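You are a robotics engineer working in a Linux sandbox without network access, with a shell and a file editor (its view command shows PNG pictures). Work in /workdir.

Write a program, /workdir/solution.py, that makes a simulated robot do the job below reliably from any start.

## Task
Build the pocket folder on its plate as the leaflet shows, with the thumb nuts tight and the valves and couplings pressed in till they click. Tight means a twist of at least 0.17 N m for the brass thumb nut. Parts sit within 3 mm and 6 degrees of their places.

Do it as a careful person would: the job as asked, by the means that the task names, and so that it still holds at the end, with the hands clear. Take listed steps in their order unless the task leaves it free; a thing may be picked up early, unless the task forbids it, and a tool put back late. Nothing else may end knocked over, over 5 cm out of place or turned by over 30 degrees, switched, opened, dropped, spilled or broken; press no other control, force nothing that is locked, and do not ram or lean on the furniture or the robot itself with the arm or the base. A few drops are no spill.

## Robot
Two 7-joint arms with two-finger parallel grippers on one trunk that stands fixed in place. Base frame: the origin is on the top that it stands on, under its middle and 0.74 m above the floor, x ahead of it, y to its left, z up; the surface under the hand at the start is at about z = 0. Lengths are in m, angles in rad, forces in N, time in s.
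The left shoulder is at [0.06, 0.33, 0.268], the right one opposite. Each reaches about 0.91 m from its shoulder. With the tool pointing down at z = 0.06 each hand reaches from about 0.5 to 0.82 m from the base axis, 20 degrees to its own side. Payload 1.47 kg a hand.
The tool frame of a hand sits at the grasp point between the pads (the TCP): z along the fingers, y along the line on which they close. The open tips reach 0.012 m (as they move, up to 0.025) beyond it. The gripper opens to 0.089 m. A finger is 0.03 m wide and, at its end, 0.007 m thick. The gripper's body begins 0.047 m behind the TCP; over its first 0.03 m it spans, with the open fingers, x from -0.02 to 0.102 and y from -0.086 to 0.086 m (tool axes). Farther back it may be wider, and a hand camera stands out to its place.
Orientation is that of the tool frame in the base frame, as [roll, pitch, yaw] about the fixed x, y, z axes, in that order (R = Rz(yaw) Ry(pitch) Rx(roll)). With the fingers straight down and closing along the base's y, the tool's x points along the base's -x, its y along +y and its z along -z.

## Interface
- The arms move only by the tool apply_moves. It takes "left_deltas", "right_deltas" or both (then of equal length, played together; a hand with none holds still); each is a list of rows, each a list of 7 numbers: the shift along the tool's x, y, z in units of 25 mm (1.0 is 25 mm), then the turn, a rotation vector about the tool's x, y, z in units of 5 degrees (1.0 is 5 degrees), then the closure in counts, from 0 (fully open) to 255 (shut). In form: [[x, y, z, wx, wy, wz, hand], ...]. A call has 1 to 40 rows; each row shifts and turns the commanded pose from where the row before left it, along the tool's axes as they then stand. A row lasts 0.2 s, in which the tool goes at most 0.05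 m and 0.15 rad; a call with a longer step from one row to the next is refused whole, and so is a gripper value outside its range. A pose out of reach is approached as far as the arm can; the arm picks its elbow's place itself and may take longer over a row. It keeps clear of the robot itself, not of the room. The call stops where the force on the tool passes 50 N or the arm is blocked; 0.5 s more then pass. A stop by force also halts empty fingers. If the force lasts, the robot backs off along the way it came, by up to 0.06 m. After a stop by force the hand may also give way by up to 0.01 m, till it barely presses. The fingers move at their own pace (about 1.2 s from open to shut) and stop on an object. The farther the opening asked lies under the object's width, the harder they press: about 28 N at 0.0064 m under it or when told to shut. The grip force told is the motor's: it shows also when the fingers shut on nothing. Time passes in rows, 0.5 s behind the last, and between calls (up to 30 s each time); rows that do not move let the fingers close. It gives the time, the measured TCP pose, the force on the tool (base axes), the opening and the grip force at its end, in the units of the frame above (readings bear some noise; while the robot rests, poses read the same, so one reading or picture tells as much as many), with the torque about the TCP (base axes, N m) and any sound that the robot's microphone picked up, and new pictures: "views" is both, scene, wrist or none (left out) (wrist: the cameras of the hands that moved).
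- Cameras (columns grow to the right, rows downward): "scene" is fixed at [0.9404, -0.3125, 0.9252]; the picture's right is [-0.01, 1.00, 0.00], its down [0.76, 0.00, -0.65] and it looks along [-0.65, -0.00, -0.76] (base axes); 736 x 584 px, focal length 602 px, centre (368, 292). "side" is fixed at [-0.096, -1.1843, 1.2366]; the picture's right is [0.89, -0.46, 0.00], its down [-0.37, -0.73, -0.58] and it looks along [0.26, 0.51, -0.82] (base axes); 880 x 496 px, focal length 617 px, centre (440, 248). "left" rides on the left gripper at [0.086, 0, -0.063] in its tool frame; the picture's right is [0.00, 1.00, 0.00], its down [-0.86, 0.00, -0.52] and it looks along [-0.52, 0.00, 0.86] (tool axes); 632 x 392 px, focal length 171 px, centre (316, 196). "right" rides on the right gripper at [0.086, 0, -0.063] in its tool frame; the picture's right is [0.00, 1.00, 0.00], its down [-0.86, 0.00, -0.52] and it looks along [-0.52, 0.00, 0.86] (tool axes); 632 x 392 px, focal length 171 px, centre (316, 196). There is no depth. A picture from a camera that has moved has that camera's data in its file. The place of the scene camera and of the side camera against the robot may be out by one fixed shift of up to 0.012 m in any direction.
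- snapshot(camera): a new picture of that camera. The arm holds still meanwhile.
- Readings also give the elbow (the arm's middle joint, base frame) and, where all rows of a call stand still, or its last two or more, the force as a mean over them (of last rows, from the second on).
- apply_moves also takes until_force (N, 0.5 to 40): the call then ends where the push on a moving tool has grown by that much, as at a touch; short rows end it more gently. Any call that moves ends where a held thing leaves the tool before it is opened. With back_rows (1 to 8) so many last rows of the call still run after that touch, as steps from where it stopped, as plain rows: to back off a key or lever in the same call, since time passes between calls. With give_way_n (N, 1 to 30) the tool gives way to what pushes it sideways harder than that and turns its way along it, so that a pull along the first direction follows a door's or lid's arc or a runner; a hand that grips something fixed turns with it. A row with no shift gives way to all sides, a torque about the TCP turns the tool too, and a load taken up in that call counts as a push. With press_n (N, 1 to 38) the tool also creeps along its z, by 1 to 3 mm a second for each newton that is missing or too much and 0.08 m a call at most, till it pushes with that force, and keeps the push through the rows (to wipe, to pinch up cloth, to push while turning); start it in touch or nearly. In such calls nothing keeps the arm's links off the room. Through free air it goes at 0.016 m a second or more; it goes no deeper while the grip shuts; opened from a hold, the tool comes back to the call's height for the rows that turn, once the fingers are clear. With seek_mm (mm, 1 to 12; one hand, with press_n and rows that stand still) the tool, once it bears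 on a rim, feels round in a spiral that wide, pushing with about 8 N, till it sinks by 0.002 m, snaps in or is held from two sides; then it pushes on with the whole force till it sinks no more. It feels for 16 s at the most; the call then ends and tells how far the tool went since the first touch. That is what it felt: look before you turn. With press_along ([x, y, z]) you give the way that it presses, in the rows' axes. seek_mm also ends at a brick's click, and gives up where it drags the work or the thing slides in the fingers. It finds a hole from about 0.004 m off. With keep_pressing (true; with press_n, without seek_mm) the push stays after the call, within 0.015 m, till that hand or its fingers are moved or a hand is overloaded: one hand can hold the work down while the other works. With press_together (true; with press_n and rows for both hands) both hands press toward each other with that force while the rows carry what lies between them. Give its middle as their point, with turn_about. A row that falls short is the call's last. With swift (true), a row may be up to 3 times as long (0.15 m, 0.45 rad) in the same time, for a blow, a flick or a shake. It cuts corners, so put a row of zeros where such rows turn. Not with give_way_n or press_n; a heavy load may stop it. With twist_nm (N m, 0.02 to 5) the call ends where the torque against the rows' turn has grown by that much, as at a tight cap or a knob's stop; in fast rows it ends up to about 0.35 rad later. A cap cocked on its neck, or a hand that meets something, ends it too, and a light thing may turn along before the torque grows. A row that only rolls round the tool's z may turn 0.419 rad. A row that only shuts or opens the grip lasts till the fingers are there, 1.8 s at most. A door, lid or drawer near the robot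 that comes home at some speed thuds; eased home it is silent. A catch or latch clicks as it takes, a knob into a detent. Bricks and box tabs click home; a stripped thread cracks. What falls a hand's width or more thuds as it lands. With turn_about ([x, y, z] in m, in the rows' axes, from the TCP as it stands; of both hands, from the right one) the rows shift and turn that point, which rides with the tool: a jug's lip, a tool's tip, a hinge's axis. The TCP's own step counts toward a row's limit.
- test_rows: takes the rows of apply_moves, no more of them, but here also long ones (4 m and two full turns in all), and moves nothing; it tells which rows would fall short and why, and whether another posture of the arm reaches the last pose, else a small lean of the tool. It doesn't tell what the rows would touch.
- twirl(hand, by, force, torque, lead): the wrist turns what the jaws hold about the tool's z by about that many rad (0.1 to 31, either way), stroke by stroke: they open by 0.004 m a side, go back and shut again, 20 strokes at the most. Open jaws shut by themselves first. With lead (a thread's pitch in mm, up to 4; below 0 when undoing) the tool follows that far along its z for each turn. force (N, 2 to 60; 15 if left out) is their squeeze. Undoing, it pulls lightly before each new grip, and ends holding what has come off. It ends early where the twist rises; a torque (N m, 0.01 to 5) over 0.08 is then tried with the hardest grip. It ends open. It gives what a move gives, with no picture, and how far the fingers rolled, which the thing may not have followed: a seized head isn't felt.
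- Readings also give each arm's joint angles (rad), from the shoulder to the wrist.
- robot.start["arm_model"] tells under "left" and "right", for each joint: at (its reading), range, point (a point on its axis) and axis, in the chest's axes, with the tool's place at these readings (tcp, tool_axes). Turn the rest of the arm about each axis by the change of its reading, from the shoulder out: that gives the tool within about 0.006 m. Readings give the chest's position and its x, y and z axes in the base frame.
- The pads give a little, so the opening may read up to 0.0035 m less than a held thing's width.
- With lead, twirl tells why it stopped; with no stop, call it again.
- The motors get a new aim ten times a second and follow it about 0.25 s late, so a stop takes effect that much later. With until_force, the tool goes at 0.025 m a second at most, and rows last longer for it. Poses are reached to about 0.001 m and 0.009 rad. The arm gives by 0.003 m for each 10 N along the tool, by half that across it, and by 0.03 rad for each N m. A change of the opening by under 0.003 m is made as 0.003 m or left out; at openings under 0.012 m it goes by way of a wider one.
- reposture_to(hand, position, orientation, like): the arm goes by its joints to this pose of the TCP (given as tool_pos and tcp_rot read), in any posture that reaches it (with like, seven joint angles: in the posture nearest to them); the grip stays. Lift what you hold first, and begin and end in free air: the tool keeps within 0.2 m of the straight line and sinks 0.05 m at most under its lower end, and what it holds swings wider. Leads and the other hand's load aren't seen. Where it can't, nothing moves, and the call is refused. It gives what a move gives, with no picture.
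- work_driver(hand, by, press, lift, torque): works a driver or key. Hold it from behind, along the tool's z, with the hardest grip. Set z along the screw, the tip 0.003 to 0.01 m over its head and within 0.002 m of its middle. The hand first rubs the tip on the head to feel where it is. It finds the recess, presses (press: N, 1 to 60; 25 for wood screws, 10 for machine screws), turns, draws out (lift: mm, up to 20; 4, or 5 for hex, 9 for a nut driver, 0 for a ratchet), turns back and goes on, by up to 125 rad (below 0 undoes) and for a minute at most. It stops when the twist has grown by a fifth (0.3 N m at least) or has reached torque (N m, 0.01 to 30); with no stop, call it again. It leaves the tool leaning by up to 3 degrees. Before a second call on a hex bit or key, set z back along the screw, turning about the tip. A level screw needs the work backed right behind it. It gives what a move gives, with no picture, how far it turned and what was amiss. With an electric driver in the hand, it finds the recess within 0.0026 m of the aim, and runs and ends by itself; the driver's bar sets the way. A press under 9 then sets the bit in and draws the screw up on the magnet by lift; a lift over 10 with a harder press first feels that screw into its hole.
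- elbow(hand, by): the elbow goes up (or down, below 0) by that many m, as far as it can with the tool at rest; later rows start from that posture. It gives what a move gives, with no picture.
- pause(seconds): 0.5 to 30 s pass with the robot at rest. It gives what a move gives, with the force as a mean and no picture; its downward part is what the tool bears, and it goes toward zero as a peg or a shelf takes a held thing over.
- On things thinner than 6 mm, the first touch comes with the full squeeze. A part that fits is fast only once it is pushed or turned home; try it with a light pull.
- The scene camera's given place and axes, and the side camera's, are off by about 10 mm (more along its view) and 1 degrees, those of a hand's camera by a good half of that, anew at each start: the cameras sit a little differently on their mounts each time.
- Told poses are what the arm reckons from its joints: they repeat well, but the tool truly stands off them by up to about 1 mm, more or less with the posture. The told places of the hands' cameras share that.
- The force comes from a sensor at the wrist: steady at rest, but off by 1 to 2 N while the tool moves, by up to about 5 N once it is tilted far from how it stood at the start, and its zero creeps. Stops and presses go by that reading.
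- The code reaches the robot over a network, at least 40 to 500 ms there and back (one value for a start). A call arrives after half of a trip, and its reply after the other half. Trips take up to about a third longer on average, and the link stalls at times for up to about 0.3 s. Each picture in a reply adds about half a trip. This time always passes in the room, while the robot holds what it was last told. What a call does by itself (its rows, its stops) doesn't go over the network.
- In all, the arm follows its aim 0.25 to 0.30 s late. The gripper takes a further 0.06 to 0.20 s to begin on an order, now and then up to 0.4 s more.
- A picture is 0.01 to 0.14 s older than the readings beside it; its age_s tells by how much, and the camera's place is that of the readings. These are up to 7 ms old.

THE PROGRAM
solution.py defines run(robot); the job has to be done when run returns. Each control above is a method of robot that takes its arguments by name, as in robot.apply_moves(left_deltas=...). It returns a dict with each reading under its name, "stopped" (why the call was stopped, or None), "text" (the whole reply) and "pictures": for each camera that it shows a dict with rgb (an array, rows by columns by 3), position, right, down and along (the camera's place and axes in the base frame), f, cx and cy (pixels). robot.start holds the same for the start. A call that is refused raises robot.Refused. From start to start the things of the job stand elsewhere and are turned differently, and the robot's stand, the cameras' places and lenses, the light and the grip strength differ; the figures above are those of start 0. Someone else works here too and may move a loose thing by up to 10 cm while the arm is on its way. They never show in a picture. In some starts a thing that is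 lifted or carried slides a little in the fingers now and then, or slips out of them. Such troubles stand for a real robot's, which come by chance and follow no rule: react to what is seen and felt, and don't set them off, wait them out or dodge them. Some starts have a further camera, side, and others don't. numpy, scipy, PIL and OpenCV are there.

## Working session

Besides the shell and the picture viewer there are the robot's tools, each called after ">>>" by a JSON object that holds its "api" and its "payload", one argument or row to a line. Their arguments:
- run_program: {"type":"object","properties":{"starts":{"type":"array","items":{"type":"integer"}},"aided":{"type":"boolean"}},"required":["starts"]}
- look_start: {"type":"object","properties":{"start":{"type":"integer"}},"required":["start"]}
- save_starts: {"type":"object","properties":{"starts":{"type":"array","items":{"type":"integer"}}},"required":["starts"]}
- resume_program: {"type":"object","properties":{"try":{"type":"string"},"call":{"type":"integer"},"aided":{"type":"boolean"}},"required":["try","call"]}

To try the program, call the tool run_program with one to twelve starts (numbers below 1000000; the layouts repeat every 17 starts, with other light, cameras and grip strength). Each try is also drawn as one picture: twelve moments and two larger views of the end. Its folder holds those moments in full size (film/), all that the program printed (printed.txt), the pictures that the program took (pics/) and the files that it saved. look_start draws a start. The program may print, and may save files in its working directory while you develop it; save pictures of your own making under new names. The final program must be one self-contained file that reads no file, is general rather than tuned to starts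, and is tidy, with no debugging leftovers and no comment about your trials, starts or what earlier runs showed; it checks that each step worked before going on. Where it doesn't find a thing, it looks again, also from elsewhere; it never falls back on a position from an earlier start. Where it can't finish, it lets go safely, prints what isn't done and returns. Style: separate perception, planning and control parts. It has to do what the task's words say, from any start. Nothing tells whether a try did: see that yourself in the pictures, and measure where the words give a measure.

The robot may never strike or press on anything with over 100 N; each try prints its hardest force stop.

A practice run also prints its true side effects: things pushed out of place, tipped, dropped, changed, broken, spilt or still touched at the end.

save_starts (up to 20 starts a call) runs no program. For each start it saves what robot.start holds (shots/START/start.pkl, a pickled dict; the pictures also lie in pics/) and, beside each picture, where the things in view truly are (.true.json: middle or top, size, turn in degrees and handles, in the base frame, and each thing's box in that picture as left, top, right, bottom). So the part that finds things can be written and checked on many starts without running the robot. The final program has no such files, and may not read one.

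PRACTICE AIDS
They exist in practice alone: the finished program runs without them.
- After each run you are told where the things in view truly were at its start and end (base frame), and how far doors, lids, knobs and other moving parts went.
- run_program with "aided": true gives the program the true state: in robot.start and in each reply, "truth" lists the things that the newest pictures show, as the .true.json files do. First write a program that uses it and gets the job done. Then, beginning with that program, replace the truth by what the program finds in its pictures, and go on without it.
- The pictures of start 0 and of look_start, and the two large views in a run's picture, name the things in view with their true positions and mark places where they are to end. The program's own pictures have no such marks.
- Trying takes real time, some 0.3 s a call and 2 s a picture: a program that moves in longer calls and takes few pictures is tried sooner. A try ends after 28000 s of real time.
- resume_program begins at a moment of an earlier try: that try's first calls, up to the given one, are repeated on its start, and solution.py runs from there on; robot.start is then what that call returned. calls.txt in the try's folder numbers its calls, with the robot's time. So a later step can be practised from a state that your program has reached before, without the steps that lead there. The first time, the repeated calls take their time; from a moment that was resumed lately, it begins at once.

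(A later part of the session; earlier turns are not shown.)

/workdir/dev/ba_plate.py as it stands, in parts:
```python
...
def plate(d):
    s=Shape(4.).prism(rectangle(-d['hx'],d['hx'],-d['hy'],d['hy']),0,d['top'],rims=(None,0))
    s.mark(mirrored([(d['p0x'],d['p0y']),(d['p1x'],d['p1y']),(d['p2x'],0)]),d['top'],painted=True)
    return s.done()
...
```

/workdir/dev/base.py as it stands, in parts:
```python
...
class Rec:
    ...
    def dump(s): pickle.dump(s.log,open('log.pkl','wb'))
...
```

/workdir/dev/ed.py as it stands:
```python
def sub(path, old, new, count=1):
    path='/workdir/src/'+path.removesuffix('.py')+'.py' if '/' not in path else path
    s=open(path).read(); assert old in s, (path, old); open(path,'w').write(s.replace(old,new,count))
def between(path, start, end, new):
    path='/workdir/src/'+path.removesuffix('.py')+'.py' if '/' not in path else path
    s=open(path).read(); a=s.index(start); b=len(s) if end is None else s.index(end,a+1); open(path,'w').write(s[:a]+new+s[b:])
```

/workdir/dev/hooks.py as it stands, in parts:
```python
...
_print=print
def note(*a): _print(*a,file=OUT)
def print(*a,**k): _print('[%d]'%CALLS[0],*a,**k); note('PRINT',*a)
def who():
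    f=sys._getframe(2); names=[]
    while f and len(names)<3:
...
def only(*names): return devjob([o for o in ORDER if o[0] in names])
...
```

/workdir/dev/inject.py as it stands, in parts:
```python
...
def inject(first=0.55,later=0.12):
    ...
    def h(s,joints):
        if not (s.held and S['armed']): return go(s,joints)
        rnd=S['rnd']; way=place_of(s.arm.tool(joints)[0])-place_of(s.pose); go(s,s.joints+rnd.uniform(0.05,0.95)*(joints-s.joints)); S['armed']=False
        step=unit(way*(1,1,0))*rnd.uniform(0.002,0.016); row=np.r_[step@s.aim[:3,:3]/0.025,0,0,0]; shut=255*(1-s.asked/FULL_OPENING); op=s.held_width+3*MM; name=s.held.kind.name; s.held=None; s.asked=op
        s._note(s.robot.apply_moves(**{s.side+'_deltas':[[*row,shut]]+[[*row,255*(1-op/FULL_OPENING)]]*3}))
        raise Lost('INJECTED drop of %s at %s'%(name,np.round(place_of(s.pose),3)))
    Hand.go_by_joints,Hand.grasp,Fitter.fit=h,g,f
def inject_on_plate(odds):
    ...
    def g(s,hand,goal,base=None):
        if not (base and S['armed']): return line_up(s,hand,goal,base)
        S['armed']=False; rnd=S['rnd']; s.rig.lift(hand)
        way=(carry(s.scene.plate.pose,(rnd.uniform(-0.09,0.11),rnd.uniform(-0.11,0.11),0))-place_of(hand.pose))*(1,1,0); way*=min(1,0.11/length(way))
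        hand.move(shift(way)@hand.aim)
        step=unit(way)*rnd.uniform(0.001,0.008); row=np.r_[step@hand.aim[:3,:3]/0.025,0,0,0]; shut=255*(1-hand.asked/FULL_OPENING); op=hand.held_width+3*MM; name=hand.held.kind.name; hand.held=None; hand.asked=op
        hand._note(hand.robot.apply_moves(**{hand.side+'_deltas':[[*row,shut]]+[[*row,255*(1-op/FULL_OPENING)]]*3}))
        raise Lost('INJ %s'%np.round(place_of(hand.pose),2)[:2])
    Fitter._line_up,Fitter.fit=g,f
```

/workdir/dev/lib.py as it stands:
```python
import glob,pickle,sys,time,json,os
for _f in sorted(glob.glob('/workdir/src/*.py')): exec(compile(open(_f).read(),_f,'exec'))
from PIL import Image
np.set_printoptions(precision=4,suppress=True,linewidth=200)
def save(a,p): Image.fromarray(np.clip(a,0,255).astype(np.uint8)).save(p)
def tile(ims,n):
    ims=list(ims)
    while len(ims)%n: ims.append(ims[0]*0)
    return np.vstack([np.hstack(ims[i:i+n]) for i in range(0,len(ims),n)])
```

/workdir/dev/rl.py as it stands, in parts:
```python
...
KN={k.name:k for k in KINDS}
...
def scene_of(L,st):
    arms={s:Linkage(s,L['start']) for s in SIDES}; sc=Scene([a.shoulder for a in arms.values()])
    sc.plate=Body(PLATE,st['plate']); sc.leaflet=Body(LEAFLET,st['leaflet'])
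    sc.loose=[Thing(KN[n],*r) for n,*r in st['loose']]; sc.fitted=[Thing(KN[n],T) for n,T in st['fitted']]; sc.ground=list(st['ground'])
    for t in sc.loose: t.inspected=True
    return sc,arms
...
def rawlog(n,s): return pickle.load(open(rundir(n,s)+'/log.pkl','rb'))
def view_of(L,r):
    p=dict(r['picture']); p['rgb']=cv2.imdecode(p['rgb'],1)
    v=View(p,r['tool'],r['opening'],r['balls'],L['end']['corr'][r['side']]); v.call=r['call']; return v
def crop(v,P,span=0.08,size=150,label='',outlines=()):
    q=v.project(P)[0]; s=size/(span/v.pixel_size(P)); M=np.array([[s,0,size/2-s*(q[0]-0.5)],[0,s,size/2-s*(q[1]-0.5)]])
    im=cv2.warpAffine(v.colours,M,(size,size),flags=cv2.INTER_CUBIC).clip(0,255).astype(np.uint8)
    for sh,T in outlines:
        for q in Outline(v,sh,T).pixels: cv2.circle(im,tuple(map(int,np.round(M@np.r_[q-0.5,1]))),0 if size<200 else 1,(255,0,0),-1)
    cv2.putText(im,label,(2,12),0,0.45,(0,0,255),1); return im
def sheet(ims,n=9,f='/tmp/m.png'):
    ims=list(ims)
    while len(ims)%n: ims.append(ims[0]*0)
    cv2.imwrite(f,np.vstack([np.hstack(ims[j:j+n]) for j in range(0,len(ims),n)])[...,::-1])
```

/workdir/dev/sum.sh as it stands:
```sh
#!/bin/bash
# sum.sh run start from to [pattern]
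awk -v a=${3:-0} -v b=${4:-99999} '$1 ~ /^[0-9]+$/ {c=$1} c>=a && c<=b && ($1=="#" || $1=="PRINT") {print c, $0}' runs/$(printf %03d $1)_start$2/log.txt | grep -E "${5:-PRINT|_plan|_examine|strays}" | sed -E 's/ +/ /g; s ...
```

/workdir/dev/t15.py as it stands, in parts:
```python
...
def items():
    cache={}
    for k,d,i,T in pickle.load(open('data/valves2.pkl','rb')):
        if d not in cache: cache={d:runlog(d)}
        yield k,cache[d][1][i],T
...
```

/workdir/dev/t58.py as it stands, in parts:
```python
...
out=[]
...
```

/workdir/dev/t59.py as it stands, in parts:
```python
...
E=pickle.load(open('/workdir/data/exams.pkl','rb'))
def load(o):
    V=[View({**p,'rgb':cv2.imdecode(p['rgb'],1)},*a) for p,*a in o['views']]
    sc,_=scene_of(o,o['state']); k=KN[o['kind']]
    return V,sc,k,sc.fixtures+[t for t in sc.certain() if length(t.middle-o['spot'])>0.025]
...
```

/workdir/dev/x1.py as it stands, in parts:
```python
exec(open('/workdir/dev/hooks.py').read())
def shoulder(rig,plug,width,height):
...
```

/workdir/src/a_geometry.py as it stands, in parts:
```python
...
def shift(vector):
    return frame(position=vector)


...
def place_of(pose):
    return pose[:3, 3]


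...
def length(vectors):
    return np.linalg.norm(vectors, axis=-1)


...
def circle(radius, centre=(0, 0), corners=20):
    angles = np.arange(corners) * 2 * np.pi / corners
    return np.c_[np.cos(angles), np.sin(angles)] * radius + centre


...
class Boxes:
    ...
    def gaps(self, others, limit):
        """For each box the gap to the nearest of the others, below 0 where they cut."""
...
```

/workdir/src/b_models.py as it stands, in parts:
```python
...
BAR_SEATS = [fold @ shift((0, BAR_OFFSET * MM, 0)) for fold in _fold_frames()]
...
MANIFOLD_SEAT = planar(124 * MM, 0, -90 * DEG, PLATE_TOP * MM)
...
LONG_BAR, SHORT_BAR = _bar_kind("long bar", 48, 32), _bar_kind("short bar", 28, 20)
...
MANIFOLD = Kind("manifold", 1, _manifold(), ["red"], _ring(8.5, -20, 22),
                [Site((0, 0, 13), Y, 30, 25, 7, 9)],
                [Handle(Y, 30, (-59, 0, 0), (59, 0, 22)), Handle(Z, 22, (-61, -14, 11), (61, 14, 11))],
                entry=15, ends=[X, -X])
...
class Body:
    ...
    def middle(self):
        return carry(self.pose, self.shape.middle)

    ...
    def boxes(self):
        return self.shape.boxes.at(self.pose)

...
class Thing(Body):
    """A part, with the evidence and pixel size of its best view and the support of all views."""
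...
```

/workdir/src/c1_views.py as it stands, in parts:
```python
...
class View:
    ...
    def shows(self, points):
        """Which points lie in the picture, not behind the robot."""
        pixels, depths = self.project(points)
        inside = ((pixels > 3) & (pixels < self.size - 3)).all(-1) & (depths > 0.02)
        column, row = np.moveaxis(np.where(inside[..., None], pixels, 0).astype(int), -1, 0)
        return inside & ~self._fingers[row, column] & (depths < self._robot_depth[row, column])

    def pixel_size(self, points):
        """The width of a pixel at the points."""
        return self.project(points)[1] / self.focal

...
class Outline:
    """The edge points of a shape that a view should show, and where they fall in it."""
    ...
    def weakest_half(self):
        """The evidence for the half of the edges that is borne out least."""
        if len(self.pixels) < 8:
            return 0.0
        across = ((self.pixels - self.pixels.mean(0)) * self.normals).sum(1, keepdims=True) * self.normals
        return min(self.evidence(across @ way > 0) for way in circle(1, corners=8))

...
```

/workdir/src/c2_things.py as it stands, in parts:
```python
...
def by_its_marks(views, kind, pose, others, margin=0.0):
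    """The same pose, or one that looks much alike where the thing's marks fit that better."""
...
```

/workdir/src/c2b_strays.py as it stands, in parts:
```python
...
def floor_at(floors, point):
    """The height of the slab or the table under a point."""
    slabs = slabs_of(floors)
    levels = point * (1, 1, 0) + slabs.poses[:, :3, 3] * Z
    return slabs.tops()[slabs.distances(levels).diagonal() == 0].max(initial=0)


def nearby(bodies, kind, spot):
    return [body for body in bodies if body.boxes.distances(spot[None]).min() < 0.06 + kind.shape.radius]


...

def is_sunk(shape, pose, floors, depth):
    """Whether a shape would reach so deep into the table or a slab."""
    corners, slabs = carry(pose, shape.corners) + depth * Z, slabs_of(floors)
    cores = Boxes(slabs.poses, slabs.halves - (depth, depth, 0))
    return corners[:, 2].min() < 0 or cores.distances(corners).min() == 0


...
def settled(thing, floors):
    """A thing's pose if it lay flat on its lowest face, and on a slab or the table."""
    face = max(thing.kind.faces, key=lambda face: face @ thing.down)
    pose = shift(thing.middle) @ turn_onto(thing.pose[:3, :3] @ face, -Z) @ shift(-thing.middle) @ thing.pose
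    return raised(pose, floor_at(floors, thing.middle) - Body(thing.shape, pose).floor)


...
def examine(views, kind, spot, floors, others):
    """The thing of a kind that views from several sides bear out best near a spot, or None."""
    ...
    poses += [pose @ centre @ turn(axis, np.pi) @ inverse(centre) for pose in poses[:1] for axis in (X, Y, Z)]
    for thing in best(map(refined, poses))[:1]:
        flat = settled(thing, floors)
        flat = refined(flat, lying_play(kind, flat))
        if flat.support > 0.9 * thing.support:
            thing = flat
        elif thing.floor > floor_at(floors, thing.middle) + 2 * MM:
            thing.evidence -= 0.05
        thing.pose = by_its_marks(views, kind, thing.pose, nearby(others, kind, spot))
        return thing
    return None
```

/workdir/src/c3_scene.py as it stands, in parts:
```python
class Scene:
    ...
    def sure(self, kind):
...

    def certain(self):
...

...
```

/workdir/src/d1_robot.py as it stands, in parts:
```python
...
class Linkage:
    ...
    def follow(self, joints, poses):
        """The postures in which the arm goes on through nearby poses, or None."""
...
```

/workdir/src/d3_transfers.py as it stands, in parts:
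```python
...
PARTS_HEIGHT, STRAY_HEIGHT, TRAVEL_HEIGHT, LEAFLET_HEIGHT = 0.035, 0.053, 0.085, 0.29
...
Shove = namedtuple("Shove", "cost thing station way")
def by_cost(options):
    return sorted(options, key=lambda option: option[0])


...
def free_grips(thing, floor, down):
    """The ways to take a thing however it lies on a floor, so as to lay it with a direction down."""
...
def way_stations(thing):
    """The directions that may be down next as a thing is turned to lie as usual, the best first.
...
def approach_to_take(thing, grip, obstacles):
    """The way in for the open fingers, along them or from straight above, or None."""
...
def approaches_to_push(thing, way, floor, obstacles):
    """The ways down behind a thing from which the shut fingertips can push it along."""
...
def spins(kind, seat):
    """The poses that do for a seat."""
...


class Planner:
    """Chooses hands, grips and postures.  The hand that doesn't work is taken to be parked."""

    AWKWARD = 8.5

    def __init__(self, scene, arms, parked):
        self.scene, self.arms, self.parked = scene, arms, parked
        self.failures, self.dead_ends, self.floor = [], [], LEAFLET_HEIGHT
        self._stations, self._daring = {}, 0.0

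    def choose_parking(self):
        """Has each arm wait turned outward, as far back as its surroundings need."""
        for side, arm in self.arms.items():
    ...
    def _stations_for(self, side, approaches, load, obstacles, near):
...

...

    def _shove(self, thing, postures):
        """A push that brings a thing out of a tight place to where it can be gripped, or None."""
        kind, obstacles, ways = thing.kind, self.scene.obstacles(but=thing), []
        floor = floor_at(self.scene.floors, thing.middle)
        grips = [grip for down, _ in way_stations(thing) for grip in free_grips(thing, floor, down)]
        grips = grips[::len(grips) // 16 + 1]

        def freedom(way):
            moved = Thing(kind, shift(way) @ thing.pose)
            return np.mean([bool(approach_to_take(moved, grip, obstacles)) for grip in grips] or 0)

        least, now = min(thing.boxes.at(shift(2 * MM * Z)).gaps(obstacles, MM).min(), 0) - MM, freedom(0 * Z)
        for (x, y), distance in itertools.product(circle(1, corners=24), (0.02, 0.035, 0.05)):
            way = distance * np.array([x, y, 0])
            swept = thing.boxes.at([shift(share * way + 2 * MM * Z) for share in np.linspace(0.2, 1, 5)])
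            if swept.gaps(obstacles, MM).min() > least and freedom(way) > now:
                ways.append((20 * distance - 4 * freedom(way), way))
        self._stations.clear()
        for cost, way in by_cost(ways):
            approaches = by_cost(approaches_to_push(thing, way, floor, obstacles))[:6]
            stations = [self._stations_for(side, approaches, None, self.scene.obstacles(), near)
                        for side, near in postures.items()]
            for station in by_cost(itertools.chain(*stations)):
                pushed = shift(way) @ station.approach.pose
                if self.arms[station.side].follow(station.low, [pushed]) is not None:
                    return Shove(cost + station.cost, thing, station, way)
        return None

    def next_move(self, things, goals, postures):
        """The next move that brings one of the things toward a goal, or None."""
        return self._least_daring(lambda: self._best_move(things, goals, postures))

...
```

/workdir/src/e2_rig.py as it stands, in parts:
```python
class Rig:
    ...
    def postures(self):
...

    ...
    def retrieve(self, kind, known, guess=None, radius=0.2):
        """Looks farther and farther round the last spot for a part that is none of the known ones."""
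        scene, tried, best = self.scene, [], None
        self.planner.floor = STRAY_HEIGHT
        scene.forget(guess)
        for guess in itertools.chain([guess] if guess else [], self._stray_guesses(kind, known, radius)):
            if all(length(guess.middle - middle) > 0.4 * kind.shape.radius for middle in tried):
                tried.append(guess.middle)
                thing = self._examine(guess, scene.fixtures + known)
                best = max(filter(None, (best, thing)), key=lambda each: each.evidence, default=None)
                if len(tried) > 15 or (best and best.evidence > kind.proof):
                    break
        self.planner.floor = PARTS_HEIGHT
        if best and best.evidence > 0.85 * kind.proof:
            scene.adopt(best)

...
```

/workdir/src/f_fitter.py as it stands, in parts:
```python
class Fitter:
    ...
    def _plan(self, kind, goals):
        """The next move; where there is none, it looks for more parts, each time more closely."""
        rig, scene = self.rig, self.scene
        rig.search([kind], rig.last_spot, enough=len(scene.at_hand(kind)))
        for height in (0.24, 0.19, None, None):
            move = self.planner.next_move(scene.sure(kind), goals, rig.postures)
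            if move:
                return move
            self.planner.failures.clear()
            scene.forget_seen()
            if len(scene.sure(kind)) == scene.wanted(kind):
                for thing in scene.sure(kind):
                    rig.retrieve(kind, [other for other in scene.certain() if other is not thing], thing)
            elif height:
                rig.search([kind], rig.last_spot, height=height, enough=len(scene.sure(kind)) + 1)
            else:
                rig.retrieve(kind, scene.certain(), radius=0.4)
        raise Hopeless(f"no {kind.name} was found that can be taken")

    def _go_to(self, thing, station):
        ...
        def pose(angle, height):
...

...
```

```bash
cd /workdir; grep -n "def _leaflet" -A22 src/b_models.py; sed -n 1,26p src/d1_robot.py | head -5; grep -n "def gripper" -A26 src/*.py | cut -d- -f3- ; cat > dev/t77.py <<'EOF'
exec(open('/workdir/dev/rl.py').read())
ims=[]
for s,P,n in ((161,[.42,.405,.01],None),(168,[.522,.143,.015],None),(166,[.336,.169,.037],201)):
    L=rawlog(47,s); P=np.array(P)
    R=L['views'][-3:] if n is None else [r for r in L['views'] if r['call']>n][:3]
    for r in R: ims.append(crop(view_of(L,r),P,0.22,330,'%d %d'%(s,r['call'])))
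sheet(ims,3)
EOF
OMP_NUM_THREADS=1 python dev/t77.py; W=130 dev/sum.sh 47 166 201 300 "PRINT|_plan|_examine|strays"
```

```text
160:def _leaflet():
161-    """The leaflet on its stand: x points away from the plate, the origin is at its foot."""
162-    page = shift((0, 0, -2)) @ turn(Z, -90 * DEG) @ turn(X, 60 * DEG)
163-    shape = Shape(8).prism(rectangle(-209, 209, 10, 308), -3, 0, at=page, weight=0.4, rims=(None, 0))
164-    for picture in ([(-174.5, 261.5), (-105, 244.5), (-125, 205.5), (-195, 223)],
165-                    [(-131.2, 95.7), (-40.3, 73.8), (-66, 22.2), (-159.7, 44.7)],
166-                    rectangle(59, 142, 22, 89)):
167-        shape.mark(np.array(picture), 0, at=page)
168-    shape.block(5, 200, -205, 205, 0, 6).block(85, 200, -150, 150, 0, 135)
169-    return shape.done()
170-
171-
172-def _foot():
173-    """The flange on which an arm stands, with its plugs."""
174-    shape = Shape().block(-92, -40, -28, 28, 15, 56)
175-    for angle in range(0, 180, 30):
176-        shape.block(-63, 63, -17, 17, 0, 11, at=turn(Z, angle * DEG))
177-    return shape.done()
178-
179-
180-def _mast_foot():
181-    """The foot of the mast between the arms, with its motor and bracket."""
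182-    shape = Shape().block(-32, 32, -32, 32, 40, 88).block(-110, 71, -24, 24, 88, 108)


# =============================================================================
# Planning
# =============================================================================
src/b_models.py:40:def gripper(opening):
    """The gripper in its tool frame: the finger boxes come first, the camera comes last."""
    return _gripper(round(opening / MM * 2) / 2)


# The plate's frame has x toward the leaflet and its origin on the table.
PLATE_TOP = 14
POCKET = mirrored([(88, 66), (-20, 60), (-50, 0)])
KNOB_X = 28.3
BAR_OFFSET, CYLINDER_SPAN = 21, 66


def _fold_frames():
    """For each folded edge of the pocket a frame at its middle, with y pointing outward."""
    frames = []
    for a, b in zip(POCKET, POCKET[1:]):
        frames.append(planar(*(a + b) / 2 * MM, heading(a - b), PLATE_TOP * MM))
    return frames


TEMPLATE_SEAT = planar(KNOB_X * MM, 0, 0, PLATE_TOP * MM)
BAR_SEATS = [fold @ shift((0, BAR_OFFSET * MM, 0)) for fold in _fold_frames()]
CYLINDER_SEATS = [seat @ planar(0, CYLINDER_SPAN * MM, -90 * DEG) for seat in BAR_SEATS]
BAR_HOLES = (32, 20, 20, 32)
MANIFOLD_SEAT = planar(124 * MM, 0, -90 * DEG, PLATE_TOP * MM)
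NUT_SEAT = shift((0, 0, 30 * MM))
VALVE_SEAT = shift((33 * MM, 0, 30 * MM))
201 PRINT short bar: INJECTED drop of short bar at [.335 .162 .112]
204 strays cpu 1.0
207 strays .48@[.34 .17] .36@[.16 .21] cpu 1.5
217 _examine guess [.343 .169 .02] ev .48 -> ev .49 [.336 .169 .038] down [-.03 .6 -.8] floor 17.8 cpu 7.8
223 _examine guess [.155 .207 .011] ev .36 -> ev .42 [.159 .208 .045] down [.66 .74 .11] floor 17.4 cpu 4.0
229 strays .45@[.29 -.2] cpu 1.6
232 strays .39@[.22 -.07] cpu 1.4
239 strays .55@[-.12 -.01] .46@[-.15 -.01] .40@[.19 .24] cpu 1.5
239 _examine guess [-.118 -.013 .027] ev .55 -> None
250 _examine guess [-.146 -.015 .008] ev .46 -> ev .36 [-.125 -.02 .01] down [.01 -.84 .55] floor 2.7 cpu 5.5
261 strays 
272 _examine guess [.188 .239 .006] ev .40 -> ev .20 [.195 .246 .032] down [.02 .91 .42] floor 18.7 cpu 5.4
284 _examine guess [.289 -.197 .008] ev .45 -> ev .81 [.286 -.197 .013] down [-. -. -1.] floor -.0 cpu 5.7
284 _plan short bar left c1.6 tilt-0 op12 at [.286 -.197 .013]
291 PRINT short bar: it doesn't lie where it was seen
```

View /tmp/m.png

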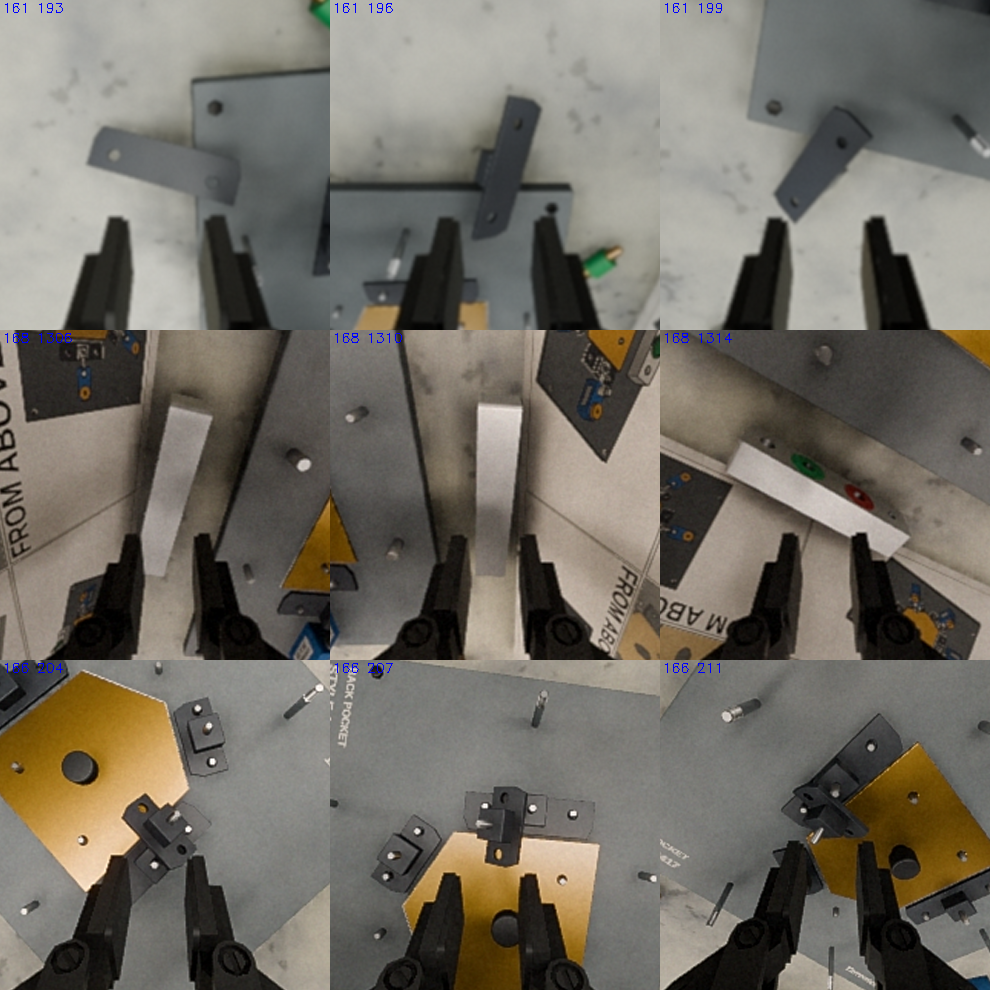

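```bash
cd /workdir; cat > /tmp/e.py <<'EOF'
s=open('/workdir/src/d3_transfers.py').read()
a=s.index('    def _shove(self'); b=s.index('    def next_move(')
new='''    def _ways_out(self, thing, floor, obstacles):
        """Shifts, with their costs, after which a thing can be gripped better or at least lies freer."""
        kind = thing.kind
        grips = [grip for down, _ in way_stations(thing) for grip in free_grips(thing, floor, down)]
        grips = grips[::len(grips) // 16 + 1]

        def freedom(way):
            moved = Thing(kind, shift(way) @ thing.pose)
            room = moved.boxes.at(shift(2 * MM * Z)).gaps(obstacles, 0.015).min()
            return 4 * np.mean([bool(approach_to_take(moved, grip, obstacles)) for grip in grips] or 0) \\
                + 20 * np.clip(room, 0, 0.015)

        least, now = min(thing.boxes.at(shift(2 * MM * Z)).gaps(obstacles, MM).min(), 0) - MM, freedom(0 * Z)
        for x, y in circle(1, corners=24):
            for distance in (0.02, 0.035, 0.05, 0.09, 0.14, 0.2, 0.27):
                way = distance * np.array([x, y, 0])
                swept = thing.boxes.at([shift(share * way + 2 * MM * Z) for share in np.linspace(0.2, 1, 5)])
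                if swept.gaps(obstacles, MM).min() <= least:
                    break
                gain = freedom(way) - now
                if gain > 0.2:
                    yield 20 * distance - gain, way * min(1, self.LONGEST_SHOVE / distance)
                    if distance >= 0.05:
                        break

    def _shove(self, thing, postures):
        """A push that brings a thing out of a tight place, or part of the way out, or None."""
        obstacles, floor = self.scene.obstacles(but=thing), floor_at(self.scene.floors, thing.middle)
        self._stations.clear()
        for cost, way in by_cost(self._ways_out(thing, floor, obstacles)):
            approaches = by_cost(approaches_to_push(thing, way, floor, obstacles))[:6]
            stations = [self._stations_for(side, approaches, None, self.scene.obstacles(), near)
                        for side, near in postures.items()]
            for station in by_cost(itertools.chain(*stations)):
                pushed = shift(way) @ station.approach.pose
                if self.arms[station.side].follow(station.low, [pushed]) is not None:
                    return Shove(cost + station.cost, thing, station, way)
        return None

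'''
s=s[:a]+new+s[b:]
s=s.replace("    AWKWARD = 8.5\n","    AWKWARD, LONGEST_SHOVE = 8.5, 0.07\n")
open('/workdir/src/d3_transfers.py','w').write(s)
EOF
python /tmp/e.py
cat > dev/t76.py <<'EOF'
exec(open('/workdir/dev/rl.py').read())
for n,s,kind,seat in ((47,161,LONG_BAR,BAR_SEATS[3]),(47,168,MANIFOLD,MANIFOLD_SEAT)):
    L=rawlog(n,s); r=L['views'][-1]
    sc,arms=scene_of(L,L['end']); pl=Planner(sc,arms,dict(r['joints'])); pl.choose_parking(); pl.floor=PARTS_HEIGHT
    for k in range(5):
        t=time.time(); th=sc.sure(kind)[0]; m=pl.next_move([th],spins(kind,sc.plate.pose@seat),r['joints'])
        print(s,type(m).__name__,th.middle.round(3),m and place_of(m.station.approach.pose).round(3),m.way.round(3) if isinstance(m,Shove) else '',round(time.time()-t,1),[len(list(free_grips(th,0,d))) for d,_ in way_stations(th)])
        if not isinstance(m,Shove):
            if m is None: print([(round(c,1),w.round(3)) for c,w in pl._ways_out(th,0,sc.obstacles(but=th))])
            break
        th.pose=shift(m.way)@th.pose; th.pose=settled(th,sc.floors)
EOF
OMP_NUM_THREADS=1 python dev/t76.py; grep -n "def _bar_kind" -A12 src/b_models.py; sed -n 210,262p src/b_models.py;  W=130 dev/sum.sh 47 166 291 1050 "PRINT|_plan|_examine" | awk '{ if ($0 !~ /_examine/ || $0 ~ /-> ev \.[5-9]/ || $0 ~ /\[\.3[34][0-9]* \.1[67]/) print }'
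```

```text
161 Shove [0.42  0.405 0.009] [0.407 0.344 0.04 ] [0.013 0.048 0.   ] 1.2 [0, 0, 0, 0, 0, 0]
161 Transfer [0.433 0.453 0.013] [0.433 0.455 0.046]  1.7 [0, 0, 0, 0, 8, 240]
168 Shove [0.521 0.143 0.015] [0.509 0.063 0.026] [0.   0.07 0.  ] 7.2 [0, 0, 64, 64, 240]
168 Shove [0.521 0.213 0.015] [0.509 0.133 0.026] [0.   0.07 0.  ] 7.5 [0, 0, 64, 64, 240]
168 Shove [0.521 0.283 0.015] [0.505 0.205 0.026] [0.   0.07 0.  ] 7.9 [0, 0, 64, 64, 240]
168 Transfer [0.521 0.353 0.015] [0.524 0.39  0.031]  3.8 [0, 0, 64, 64, 240]
269:def _bar_kind(name, half, hole):
270-    sites = [Site((0, 0, 10), Y, 22, 11, 5, 5.3), Site((0, 0, 10), X, 22, 11, 5, 5.3, 0.3)]
271-    handles = [Handle(X, 22, (0, -11, 3), (0, 11, 15)), Handle(Y, 22, (-11, 0, 3), (11, 0, 15)),
272-               Handle(Y, 28, (4 - half, -3, 0), (half - 4, -3, 3))]
273-    return Kind(name, 2, _bar(half, hole), ["dark"], _row((6 - half, -7, 5), (half - 6, -7, 5)),
274-                sites, handles, entry=9, ends=[Y])
275-
276-
277-class PlugKind(Kind):
278-    """A part that lies on its side and is pushed into its hole stem first.
279-
280-    On the shoulder of its body stands a narrower neck.  Sizes are given in mm.
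281-    """

class Kind:
    """What the things of one kind share.

    tones: the colours that give it away; they show at the core points (mm).
    entry: how far above its seat it first meets a pin or a hole (mm).
    down: its direction that points down as it usually lies on the table.
    ends: other such directions, on which it can be stood on the way to being turned over.
    chance: the evidence that clutter may give for it.
    proof: the evidence that leaves no doubt when it is sought in any pose in close views.
    """

    def __init__(self, name, count, shape, tones, core, sites=(), handles=(), entry=0, down=-Z,
                 ends=(), is_round=False, chance=0.5):
        self.name, self.count, self.shape, self.tones = name, count, shape, tones
        self.core, self.sites, self.handles = np.array(core) * MM, sites, handles
        self.entry, self.down, self.ends = entry * MM, down, list(ends)
        self.is_round, self.chance, self.proof = is_round, chance, 0.18 + 0.8 * chance
        self.anchor = self.core.mean(0)
        self.centre = np.average(shape.boxes.poses[:, :3, 3], 0, shape.boxes.halves.prod(1))
        self.faces = [-Z, X, Z] if is_round else [-Z, X, Z, -X, Y, -Y]
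        self.likely_faces = [face for face in self.faces if np.ptp(shape.corners @ face) < 32 * MM]

    def resting(self, down):
        """The pose in which it touches the table with a direction down and its anchor at the origin."""
        pose = turn_onto(down, -Z)
        x, y, _ = carry(pose, self.anchor)
        return shift((-x, -y, -carry(pose, self.shape.corners)[:, 2].min())) @ pose

    def rests(self, down):
        """The poses in which it rests so; a round thing on its side may be spun anyhow."""
        spun = np.arange(0, 360, 30 if self.is_round and abs(down[2]) < 0.5 else 360) * DEG
        return [self.resting(down) @ turn(Z, angle) for angle in spun]

    def slants(self):
        """The directions that may point down when it leans on something."""
        if self.is_round:
            return [turn(Y, -angle)[:3, :3] @ -Z for angle in np.arange(0, 181, 22.5) * DEG]
        steps = itertools.product((0, 0.45, -0.45, 1, -1), repeat=3)
        return [unit(step) for step in steps if np.abs(step).max() == 1 and np.abs(step).min() < 1
                and np.abs(step).sum() < 2.1]


def _row(start, end):
    return np.linspace(start, end, 6)


def _ring(radius, x, z):
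    return np.c_[circle(radius, (x, 0), 6), np.full(6, z)]


def _all_round(height, *sizes):
    return [Site((0, 0, height), (x, y, 0), *sizes) for x, y in circle(1, corners=12)[:6]]
291 PRINT short bar: it doesn't lie where it was seen
411 PRINT no view: the right arm found no way
614 _examine guess [.33 -.328 .015] ev .43 -> ev .85 [.349 -.319 .014] down [. . -1.] floor .0 cpu 6.7
614 _plan short bar right c1.9 tilt0 op12 at [.349 -.319 .014] cpu 181.4
618 PRINT short bar: it doesn't lie where it was seen
1044 _examine guess [.349 -.322 .018] ev .74 -> ev .81 [.349 -.321 .013] down [-. -. -1.] floor -.0 cpu 6.9
1044 PRINT Stopped: no short bar was found that can be taken.
1046 PRINT Not done: bar 3, cylinder 1, cylinder 2, cylinder 3, cylinder 4, thumb nut 1, thumb nut 2, thumb nut 3, thumb nut 4, va
1046 PRINT fitted 4, clock 2425 cpu 650 real 2455 views 242
```

```bash
cd /workdir; cat dev/t58.py dev/t59.py; sed -n 67,136p src/c3_scene.py
```

```text
# collects the examinations of all runs
exec(open('/workdir/dev/rl.py').read())
import re
out=[]
for d in sorted(glob.glob('/workdir/runs/0*')):
    if not os.path.exists(d+'/log.pkl') or not os.path.exists(d+'/log.txt') or int(d.split('/')[-1][:3])<44: continue
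    lines=open(d+'/log.txt').read().split('\n'); ex=[]; call=0; kind=None; first=None
    for l in lines:
        w=l.split()
        if w and w[0].isdigit():
            call=int(w[0])
            if 'snap' in l and '_examine' in l and first is None: first=call
        if l.startswith('PRINT') or '# _plan' in l:
            for n in KN:
                if (' '+n) in l: kind=n
        m=re.search(r'_examine guess \[(.*?)\] ev ([\d.]+) -> ev ([\d.]+) \[(.*?)\] down \[(.*?)\] floor (\S+)',l)
        if m and first: ex.append((first,call,kind,np.array(m[1].split(),float),float(m[2]),float(m[3])))
        if '# _examine' in l: first=None
    ex=[e for e in ex if e[5]>0.3]
    if not ex: continue
    try: L=pickle.load(open(d+'/log.pkl','rb'))
    except Exception: continue
    for a,b,kind,spot,e0,e1 in ex:
        R=[r for r in L['views'] if a<=r['call']<=b]
        if R and all(r['picture']['rgb'].ndim<3 for r in R): out.append(dict(run=d[-12:].lstrip('/'),call=b,kind=kind,spot=spot,e0=e0,e1=e1,views=[(r['picture'],r['tool'],r['opening'],r['balls'],L['end']['corr'][r['side']]) for r in R],state=R[-1]['state'],start={k:v for k,v in L['start'].items() if k!='pictures'}))
pickle.dump(out,open('/workdir/data/exams.pkl','wb')); print(len(out),[(n,sum(o['kind']==n for o in out)) for n in KN])
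exec(open('/workdir/dev/rl.py').read())
E=pickle.load(open('/workdir/data/exams.pkl','rb'))
def load(o):
    V=[View({**p,'rgb':cv2.imdecode(p['rgb'],1)},*a) for p,*a in o['views']]
    sc,_=scene_of(o,o['state']); k=KN[o['kind']]
    return V,sc,k,sc.fixtures+[t for t in sc.certain() if length(t.middle-o['spot'])>0.025]
def tile(v,k,T,size=150):
    c=carry(T,k.shape.middle); p=v.project(c)[0]; s=size/(3.2*k.shape.radius/v.pixel_size(c)); M=np.array([[s,0,size/2-s*(p[0]-0.5)],[0,s,size/2-s*(p[1]-0.5)]])
    im=cv2.warpAffine(v.colours,M,(size,size),flags=cv2.INTER_CUBIC).clip(0,255).astype(np.uint8)
    for q in Outline(v,k.shape,T).pixels: cv2.circle(im,tuple(map(int,np.round(M@np.r_[q-0.5,1]))),1,(255,0,0),-1)
    return im
def sheet(ims,n=9):
    while len(ims)%n: ims.append(ims[0]*0)
    cv2.imwrite('/tmp/m.png',np.vstack([np.hstack(ims[j:j+n]) for j in range(0,len(ims),n)])[...,::-1])
if __name__=='__main__':
    ims=[]
    for i,o in enumerate(E):
        if not eval(sys.argv[1]): continue
        V,sc,k,others=load(o); t=examine(V,k,o['spot'],sc.floors,others)
        print(i,o['run'][-12:],o['call'],k.name,'was %.2f'%o['e1'],t and 'ev %.2f %s floor %.1f'%(t.evidence,np.round(t.down,2),t.floor/MM))
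        if t:
            T=[tile(v,k,t.pose) for v in V]; T+=[T[0]*0]*(3-len(T)); cv2.putText(T[0],'%d %.2f'%(i,t.evidence),(2,12),0,0.45,(0,0,255),1); ims+=T
    sheet(ims)
    def observe(self, view, around=None, reach=0.16):
        """Brings the loose things up to date with a view, or with its part round a point."""
        low, high = (TableGrid.LOW, TableGrid.HIGH) if around is None \
            else (around[:2] - reach, around[:2] + reach)
        amiss = [thing for thing in self.loose if not thing.lies_as_usual]
        found = detect(view, self.fixtures + amiss, low, high)
        for old in list(self.loose):
            if old in amiss or not ((old.middle[:2] > low).all() and (old.middle[:2] < high).all()):
                continue
            new = next((new for new in found if new.kind is old.kind
                        and length(new.anchor - old.anchor) < 15 * MM), None)
            if new:
                found.remove(new)
                self._merge(old, new)
            else:
                self._check(view, old)
        for new in found:
            rivals = [old for old in self.loose
                      if covers(view.eye, old, new) or covers(view.eye, new, old)]
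            if all(new.support > old.support for old in rivals):
                self.loose = [old for old in self.loose if old not in rivals] + [new]
        solid = Boxes.joined([thing.boxes for thing in self.loose if thing.support > 10 * self.SURE])
        self.loose = [thing for thing in self.loose if thing.support > 5 * self.SURE
                      or thing.boxes.gaps(solid, MM).min() > -MM]
        self.ground += [thing.middle[:2] for thing in self.loose if thing.support > 3 * self.SURE]
        if around is None:
            self._note_seen(view)

    def confirm(self, view, thing):
        """Measures a thing anew in a close view; tells whether it shows where it should."""
        self.observe(view, thing.middle)
        if thing not in self.loose:
            return False
        others = self.bodies(but=thing)
        evidence, pose = best_fit(view, thing.shape, [thing.pose], others=others,
                                  freedom=lying_play(thing.kind, thing.pose))
        if evidence < thing.kind.chance * (1 if thing.lies_as_usual else 0.75):
            self.forget(thing)
            return False
        thing.pose = by_its_marks([view], thing.kind, pose, others, margin=0.1)
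        thing.pixel = min(thing.pixel, view.pixel_size(thing.middle))
        return True

    @staticmethod
    def _merge(old, new):
        moved = length(new.anchor - old.anchor) > 3 * new.pixel + 2 * MM
        sharper = new.pixel < 1.2 * old.pixel if new.inspected == old.inspected else new.inspected
        if sharper or (moved and new.support > 2 * Scene.SURE):
            old.pose, old.evidence, old.pixel = new.pose, new.evidence, new.pixel
            old.inspected = new.inspected or (old.inspected and not moved)
        old.support += new.support

    def _check(self, view, old):
        """Looks whether a thing is still there, and forgets it if it plainly isn't."""
        others = self.bodies(but=old)
        outline = Outline(view, old.shape, old.pose, others)
        pixel = view.pixel_size(old.middle)
        if outline.share < 0.7 or pixel > max(1.6 * MM, old.pixel) \
                or view.slant(old.middle) > 52 * DEG:
            return
        new = recognise(view, old.kind, [old.pose], old.kind.tones, others)
        if new:
            self._merge(old, new)
        elif outline.evidence() < 0.4 * old.kind.chance and pixel < max(1.2 * old.pixel, 1.25 * MM) \
                or pixel < 0.6 * old.pixel:
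            self.loose.remove(old)
        else:
            old.support = old.support / 2 - 2
            if old.support < 0:
                self.loose.remove(old)
```

```bash
cd /workdir; OMP_NUM_THREADS=1 python dev/t58.py; cat > dev/t78.py <<'EOF'
exec(open('/workdir/dev/t59.py').read().split("if __name__")[0])
half=int(sys.argv[1]); out=[]
idx=[i for i,o in enumerate(E) if o['e1']>0.8*KN[o['kind']].proof and o['run'][:3]>='045']
for i in idx[half::2]:
    o=E[i]; V,sc,k,others=load(o); others=sc.fixtures+[t for t in sc.certain() if t.kind is not k or length(t.middle-o['spot'])>0.025]
    t=examine(V,k,o['spot'],sc.floors,others)
    if t:
        near=nearby(others,k,o['spot'])
        out.append((i,o['run'],o['call'],k.name,t.evidence,np.mean([Outline(v,k.shape,t.pose,near).share for v in V]),np.mean([Outline(v,k.shape,t.pose,near).weakest_half() for v in V]),t.pose,t.middle))
pickle.dump(out,open('/tmp/ex%d.pkl'%half,'wb'))
EOF
(OMP_NUM_THREADS=1 python dev/t78.py 0 & OMP_NUM_THREADS=1 python dev/t78.py 1; wait); python - <<'EOF'
import pickle
R=sorted(pickle.load(open('/tmp/ex0.pkl','rb'))+pickle.load(open('/tmp/ex1.pkl','rb')),key=lambda r:(r[3],r[4]))
k=None
for r in R:
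    if r[3]!=k: k=r[3]; print('\n'+k,end=': ')
    if r[4]<0.7 or r[5]<0.75: print('%s:%d e%.2f s%.2f w%.2f'%(r[1][-3:],r[2],*r[4:7]),end=' | ')
EOF
```

```text
358 [('rack', 0), ('template', 5), ('long bar', 18), ('short bar', 74), ('cylinder', 92), ('thumb nut', 50), ('manifold', 37), ('valve', 62), ('red coupling', 5), ('green coupling', 15)]

cylinder: 143:561 e0.61 s1.00 w0.57 | 143:444 e0.79 s0.74 w0.58 | 143:464 e0.81 s0.71 w0.48 | 
green coupling: 156:1125 e0.58 s0.99 w0.36 | 139:1015 e0.58 s0.95 w0.37 | 163:1209 e0.63 s1.00 w0.41 | 160:1480 e0.65 s1.00 w0.45 | 138:1154 e0.65 s1.00 w0.42 | 157:1110 e0.66 s1.00 w0.42 | 167:1317 e0.67 s1.00 w0.51 | 163:1381 e0.68 s1.00 w0.47 | 163:1182 e0.68 s1.00 w0.50 | 163:1408 e0.68 s1.00 w0.48 | 143:1819 e0.68 s1.00 w0.47 | 157:1081 e0.68 s1.00 w0.47 | 
long bar: 160:193 e0.67 s0.96 w0.52 | 
manifold: 159:962 e0.56 s0.93 w-0.00 | 159:1194 e0.58 s0.94 w-0.10 | 159:1102 e0.61 s0.92 w-0.23 | 159:1116 e0.61 s0.97 w-0.02 | 159:1310 e0.62 s0.80 w0.64 | 159:1252 e0.63 s0.87 w0.57 | 159:1275 e0.63 s0.87 w0.58 | 159:1224 e0.64 s0.89 w0.58 | 159:1261 e0.65 s0.83 w0.65 | 159:1319 e0.65 s0.78 w0.72 | 159:1376 e0.65 s0.71 w0.74 | 159:1238 e0.66 s0.78 w0.76 | 159:1295 e0.67 s0.93 w0.67 | 
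red coupling: 158:1150 e0.66 s1.00 w0.42 | 157:999 e0.70 s1.00 w0.49 | 
short bar: 166:217 e0.49 s0.99 w0.46 | 164:179 e0.56 s0.98 w0.34 | 166:1044 e0.59 s0.11 w-0.32 | 162:251 e0.61 s0.93 w0.52 | 166:172 e0.65 s1.00 w0.55 | 167:242 e0.68 s1.00 w0.50 | 164:448 e0.69 s1.00 w0.64 | 167:268 e0.69 s1.00 w0.63 | 165:199 e0.69 s1.00 w0.64 | 166:284 e0.81 s0.18 w-0.30 | 166:614 e0.85 s0.14 w-0.08 | 
template: 
thumb nut: 143:964 e0.47 s1.00 w0.21 | 160:527 e0.50 s1.00 w0.27 | 143:940 e0.50 s1.00 w0.28 | 165:727 e0.60 s1.00 w0.27 | 169:781 e0.64 s1.00 w0.31 | 169:484 e0.65 s0.99 w0.34 | 169:510 e0.68 s1.00 w0.40 | 169:658 e0.68 s1.00 w0.37 | 
valve: 158:884 e0.35 s1.00 w0.04 | 168:1104 e0.36 s0.60 w0.30 | 168:1122 e0.36 s0.49 w0.25 | 143:1416 e0.36 s1.00 w0.24 | 143:1383 e0.38 s1.00 w0.33 | 168:965 e0.40 s0.56 w-0.13 | 164:1262 e0.40 s0.04 w0.00 | 168:997 e0.41 s0.60 w0.28 | 143:1510 e0.42 s0.97 w0.27 | 158:896 e0.42 s1.00 w0.33 | 143:1302 e0.42 s1.00 w0.37 | 143:1622 e0.43 s1.00 w0.37 | 168:753 e0.43 s0.97 w0.33 | 163:1015 e0.43 s1.00 w0.34 | 168:987 e0.43 s0.37 w-0.01 | 168:956 e0.46 s0.40 w-0.26 | 168:913 e0.46 s0.39 w0.13 | 168:1019 e0.46 s0.40 w-0.11 | 163:948 e0.47 s1.00 w0.42 | 168:1131 e0.47 s0.94 w0.37 | 160:1108 e0.48 s1.00 w0.42 | 168:1043 e0.48 s1.00 w0.43 | 165:1198 e0.48 s1.00 w0.44 | 150:917 e0.49 s1.00 w0.46 | 145:983 e0.50 s1.00 w0.44 | 164:1292 e0.50 s1.00 w0.45 | 163:826 e0.51 s1.00 w0.42 | 157:753 e0.51 s1.00 w0.45 | 151:688 e0.51 s1.00 w0.44 | 149:805 e0.51 s1.00 w0.45 | 139:826 e0.51 s1.00 w0.46 | 155:964 e0.53 s0.99 w0.43 | 141:972 e0.55 s0.99 w0.50 | 167:961 e0.55 s1.00 w0.48 | 168:1010 e0.56 s0.31 w-0.19 | 168:1056 e0.57 s0.24 w0.29 | 
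```

```bash
cd /workdir; cat > /tmp/e.py <<'EOF'
exec(open('/workdir/dev/ed.py').read())
sub('c2b_strays','''        thing.pose = by_its_marks(views, kind, thing.pose, nearby(others, kind, spot))
        return thing
''','''        thing.pose = by_its_marks(views, kind, thing.pose, nearby(others, kind, spot))
        thing.evidence = tempered(views, thing, nearby(others, kind, spot))
        return thing
''')
sub('c2b_strays','''def is_sunk(''','''def tempered(views, thing, others):
    """A thing's evidence, lessened where it is mostly hidden or only one side of it is borne out."""
    outlines = [Outline(view, thing.shape, thing.pose, others) for view in views]
    share, weakest = np.mean([(outline.share, outline.weakest_half()) for outline in outlines], 0)
    return min(thing.evidence, weakest + 0.35) * min(1, share / 0.6)


def is_sunk(''')
sub('e2_rig','best.evidence > 0.85 * kind.proof:','best.evidence > min(0.85 * kind.proof, 0.44):')
sub('f_fitter','''                rig.retrieve(kind, scene.certain(), radius=0.4)
''','''                rig.retrieve(kind, scene.certain(), radius=0.4)
                rig.last_spot = scene.plate.middle
''')
EOF
python /tmp/e.py; cat > /tmp/t.py <<'EOF'
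exec(open('/workdir/dev/rl.py').read())
L=rawlog(47,169); last=None
for r in L['views']:
    s=sorted(tuple(np.round(p[:2,3],2)) for n,p,e,px,sup in r['state']['loose'] if n=='valve' and sup>15)
    if s!=last and r['call']<1000: print(r['call'],' '.join('%.2f,%.2f'%p for p in s))
    last=s
ims=[]
P=np.array([.375,-.26,.007])
for r in L['views']:
    if r['call']<500:
        v=view_of(L,r)
        if v.shows(P[None])[0] and v.pixel_size(P)<2.2*MM: ims.append(crop(v,P,0.2,160,str(r['call'])))
sheet(ims[:24],8)
EOF
OMP_NUM_THREADS=1 python /tmp/t.py;  W=130 dev/sum.sh 47 168 897 1140 "PRINT|_plan|_examine"
```

```text
5 
47 0.37,-0.24
51 0.22,-0.24 0.37,-0.24 0.39,-0.30
60 0.22,-0.24 0.37,-0.24 0.41,-0.30
73 0.22,-0.24 0.37,-0.24 0.41,-0.30 0.49,-0.16
77 0.22,-0.24 0.37,-0.24 0.39,-0.30
84 0.22,-0.24 0.37,-0.24 0.39,-0.30 0.49,-0.16
87 0.22,-0.24 0.37,-0.24 0.41,-0.30 0.49,-0.16
96 0.22,-0.25 0.37,-0.24 0.41,-0.30 0.49,-0.16
300 0.10,-0.27 0.22,-0.25 0.37,-0.24 0.41,-0.30 0.49,-0.16
307 0.22,-0.25 0.37,-0.24 0.41,-0.30 0.49,-0.16
546 0.22,-0.25 0.41,-0.30 0.49,-0.16
897 PRINT valve: INJECTED drop of valve at [.52 .372 .209]
913 _examine guess [.561 -.058 .007] ev .33 -> ev .48 [.562 -.059 .042] down [.79 . -.62] floor 30.0 cpu 1.4
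913 _plan RELAY down [1. -. -.] valve left c6.2 tilt0 op12 at [.483 .057 .008] cpu 6.8
924 PRINT valve: the left hand met something on its way
928 _plan SHOVE valve left c2.9 tilt0 op0 at [.482 .057 .008] cpu 10.4
956 _examine guess [.561 -.058 .007] ev .33 -> ev .46 [.555 -.059 .02] down [1. -. -.09] floor 12.5 cpu 1.5
965 _examine guess [.562 -.059 .042] ev .48 -> ev .38 [.569 -.058 .058] down [.81 -. -.59] floor 46.3 cpu 1.4
987 _examine guess [.561 -.058 .007] ev .33 -> ev .47 [.562 -.059 .043] down [.76 . -.64] floor 30.5 cpu 1.8
997 _examine guess [.555 -.059 .02] ev .46 -> ev .41 [.563 -.061 .013] down [.91 . .42] floor .9 cpu 1.3
1010 _examine guess [.561 -.058 .007] ev .33 -> ev .51 [.556 -.059 .026] down [1. . -.04] floor 18.8 cpu 1.4
1019 _examine guess [.562 -.059 .043] ev .47 -> ev .38 [.569 -.059 .056] down [.85 . -.52] floor 45.9 cpu 1.4
1032 _examine guess [.561 -.058 .007] ev .33 -> ev .30 [.559 -.059 .042] down [.79 -. .62] floor 27.2 cpu 1.3
1043 _examine guess [.372 .452 .007] ev .54 -> ev .48 [.372 .452 .007] down [1. -. .] floor .0 cpu 1.4
1056 _examine guess [.556 -.059 .026] ev .51 -> ev .52 [.563 -.059 .028] down [1. -. .09] floor 20.4 cpu 1.6
1056 _plan valve left c5.3 tilt58 op12 at [.372 .452 .007] cpu 114.0
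1104 _examine guess [.563 -.059 .028] ev .52 -> ev .36 [.566 -.06 .03] down [.41 . -.91] floor 13.4 cpu 1.7
1122 _examine guess [.561 -.058 .007] ev .33 -> ev .36 [.568 -.06 .007] down [1. . .] floor .0 cpu 1.4
1131 _examine guess [.487 .012 .007] ev .51 -> ev .47 [.486 .012 .007] down [1. -. .] floor -.1 cpu 1.4
1131 _plan RELAY down [1. -. -.] valve left c6.2 tilt7 op12 at [.486 .012 .007] cpu 34.6
```

View /tmp/m.png

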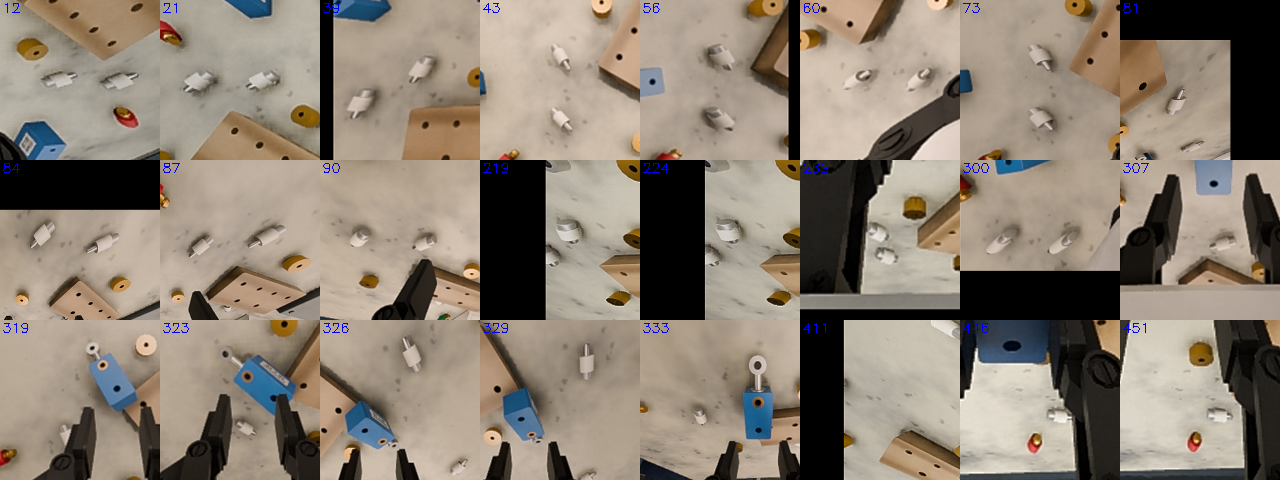

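```bash
cd /workdir; cp -r src bak/src18; cat > solution.py <<'EOF'
exec(open('/workdir/dev/hooks.py').read())
exec(open('/workdir/dev/inject.py').read()); inject(0.5,0.1); inject_on_plate(dict(bar=0.35,manifold=0.7))
run=only('t','b0','b3','b1','b2','m')
EOF
sed -i "s/raise Lost('INJECTED drop of %s at %s'%(name,np.round(place_of(s.pose),3)))/raise Lost('INJ')/; s/raise Lost('INJ %s'%np.round(place_of(hand.pose),2)\[:2\])/raise Lost('INJP')/" dev/inject.py
python - <<'EOF'
s=open('/workdir/dev/hooks.py').read()
s=s.replace("def print(*a,**k): _print('[%d]'%CALLS[0],*a,**k); note('PRINT',*a)","def print(*a,**k):\n    if 'INJ' not in str(a[0]) and 'laid down' not in str(a[0]): _print('[%d]'%CALLS[0],*a,**k)\n    note('PRINT',*a)")
open('/workdir/dev/hooks.py','w').write(s)
EOF
```

```text
(no output)
```

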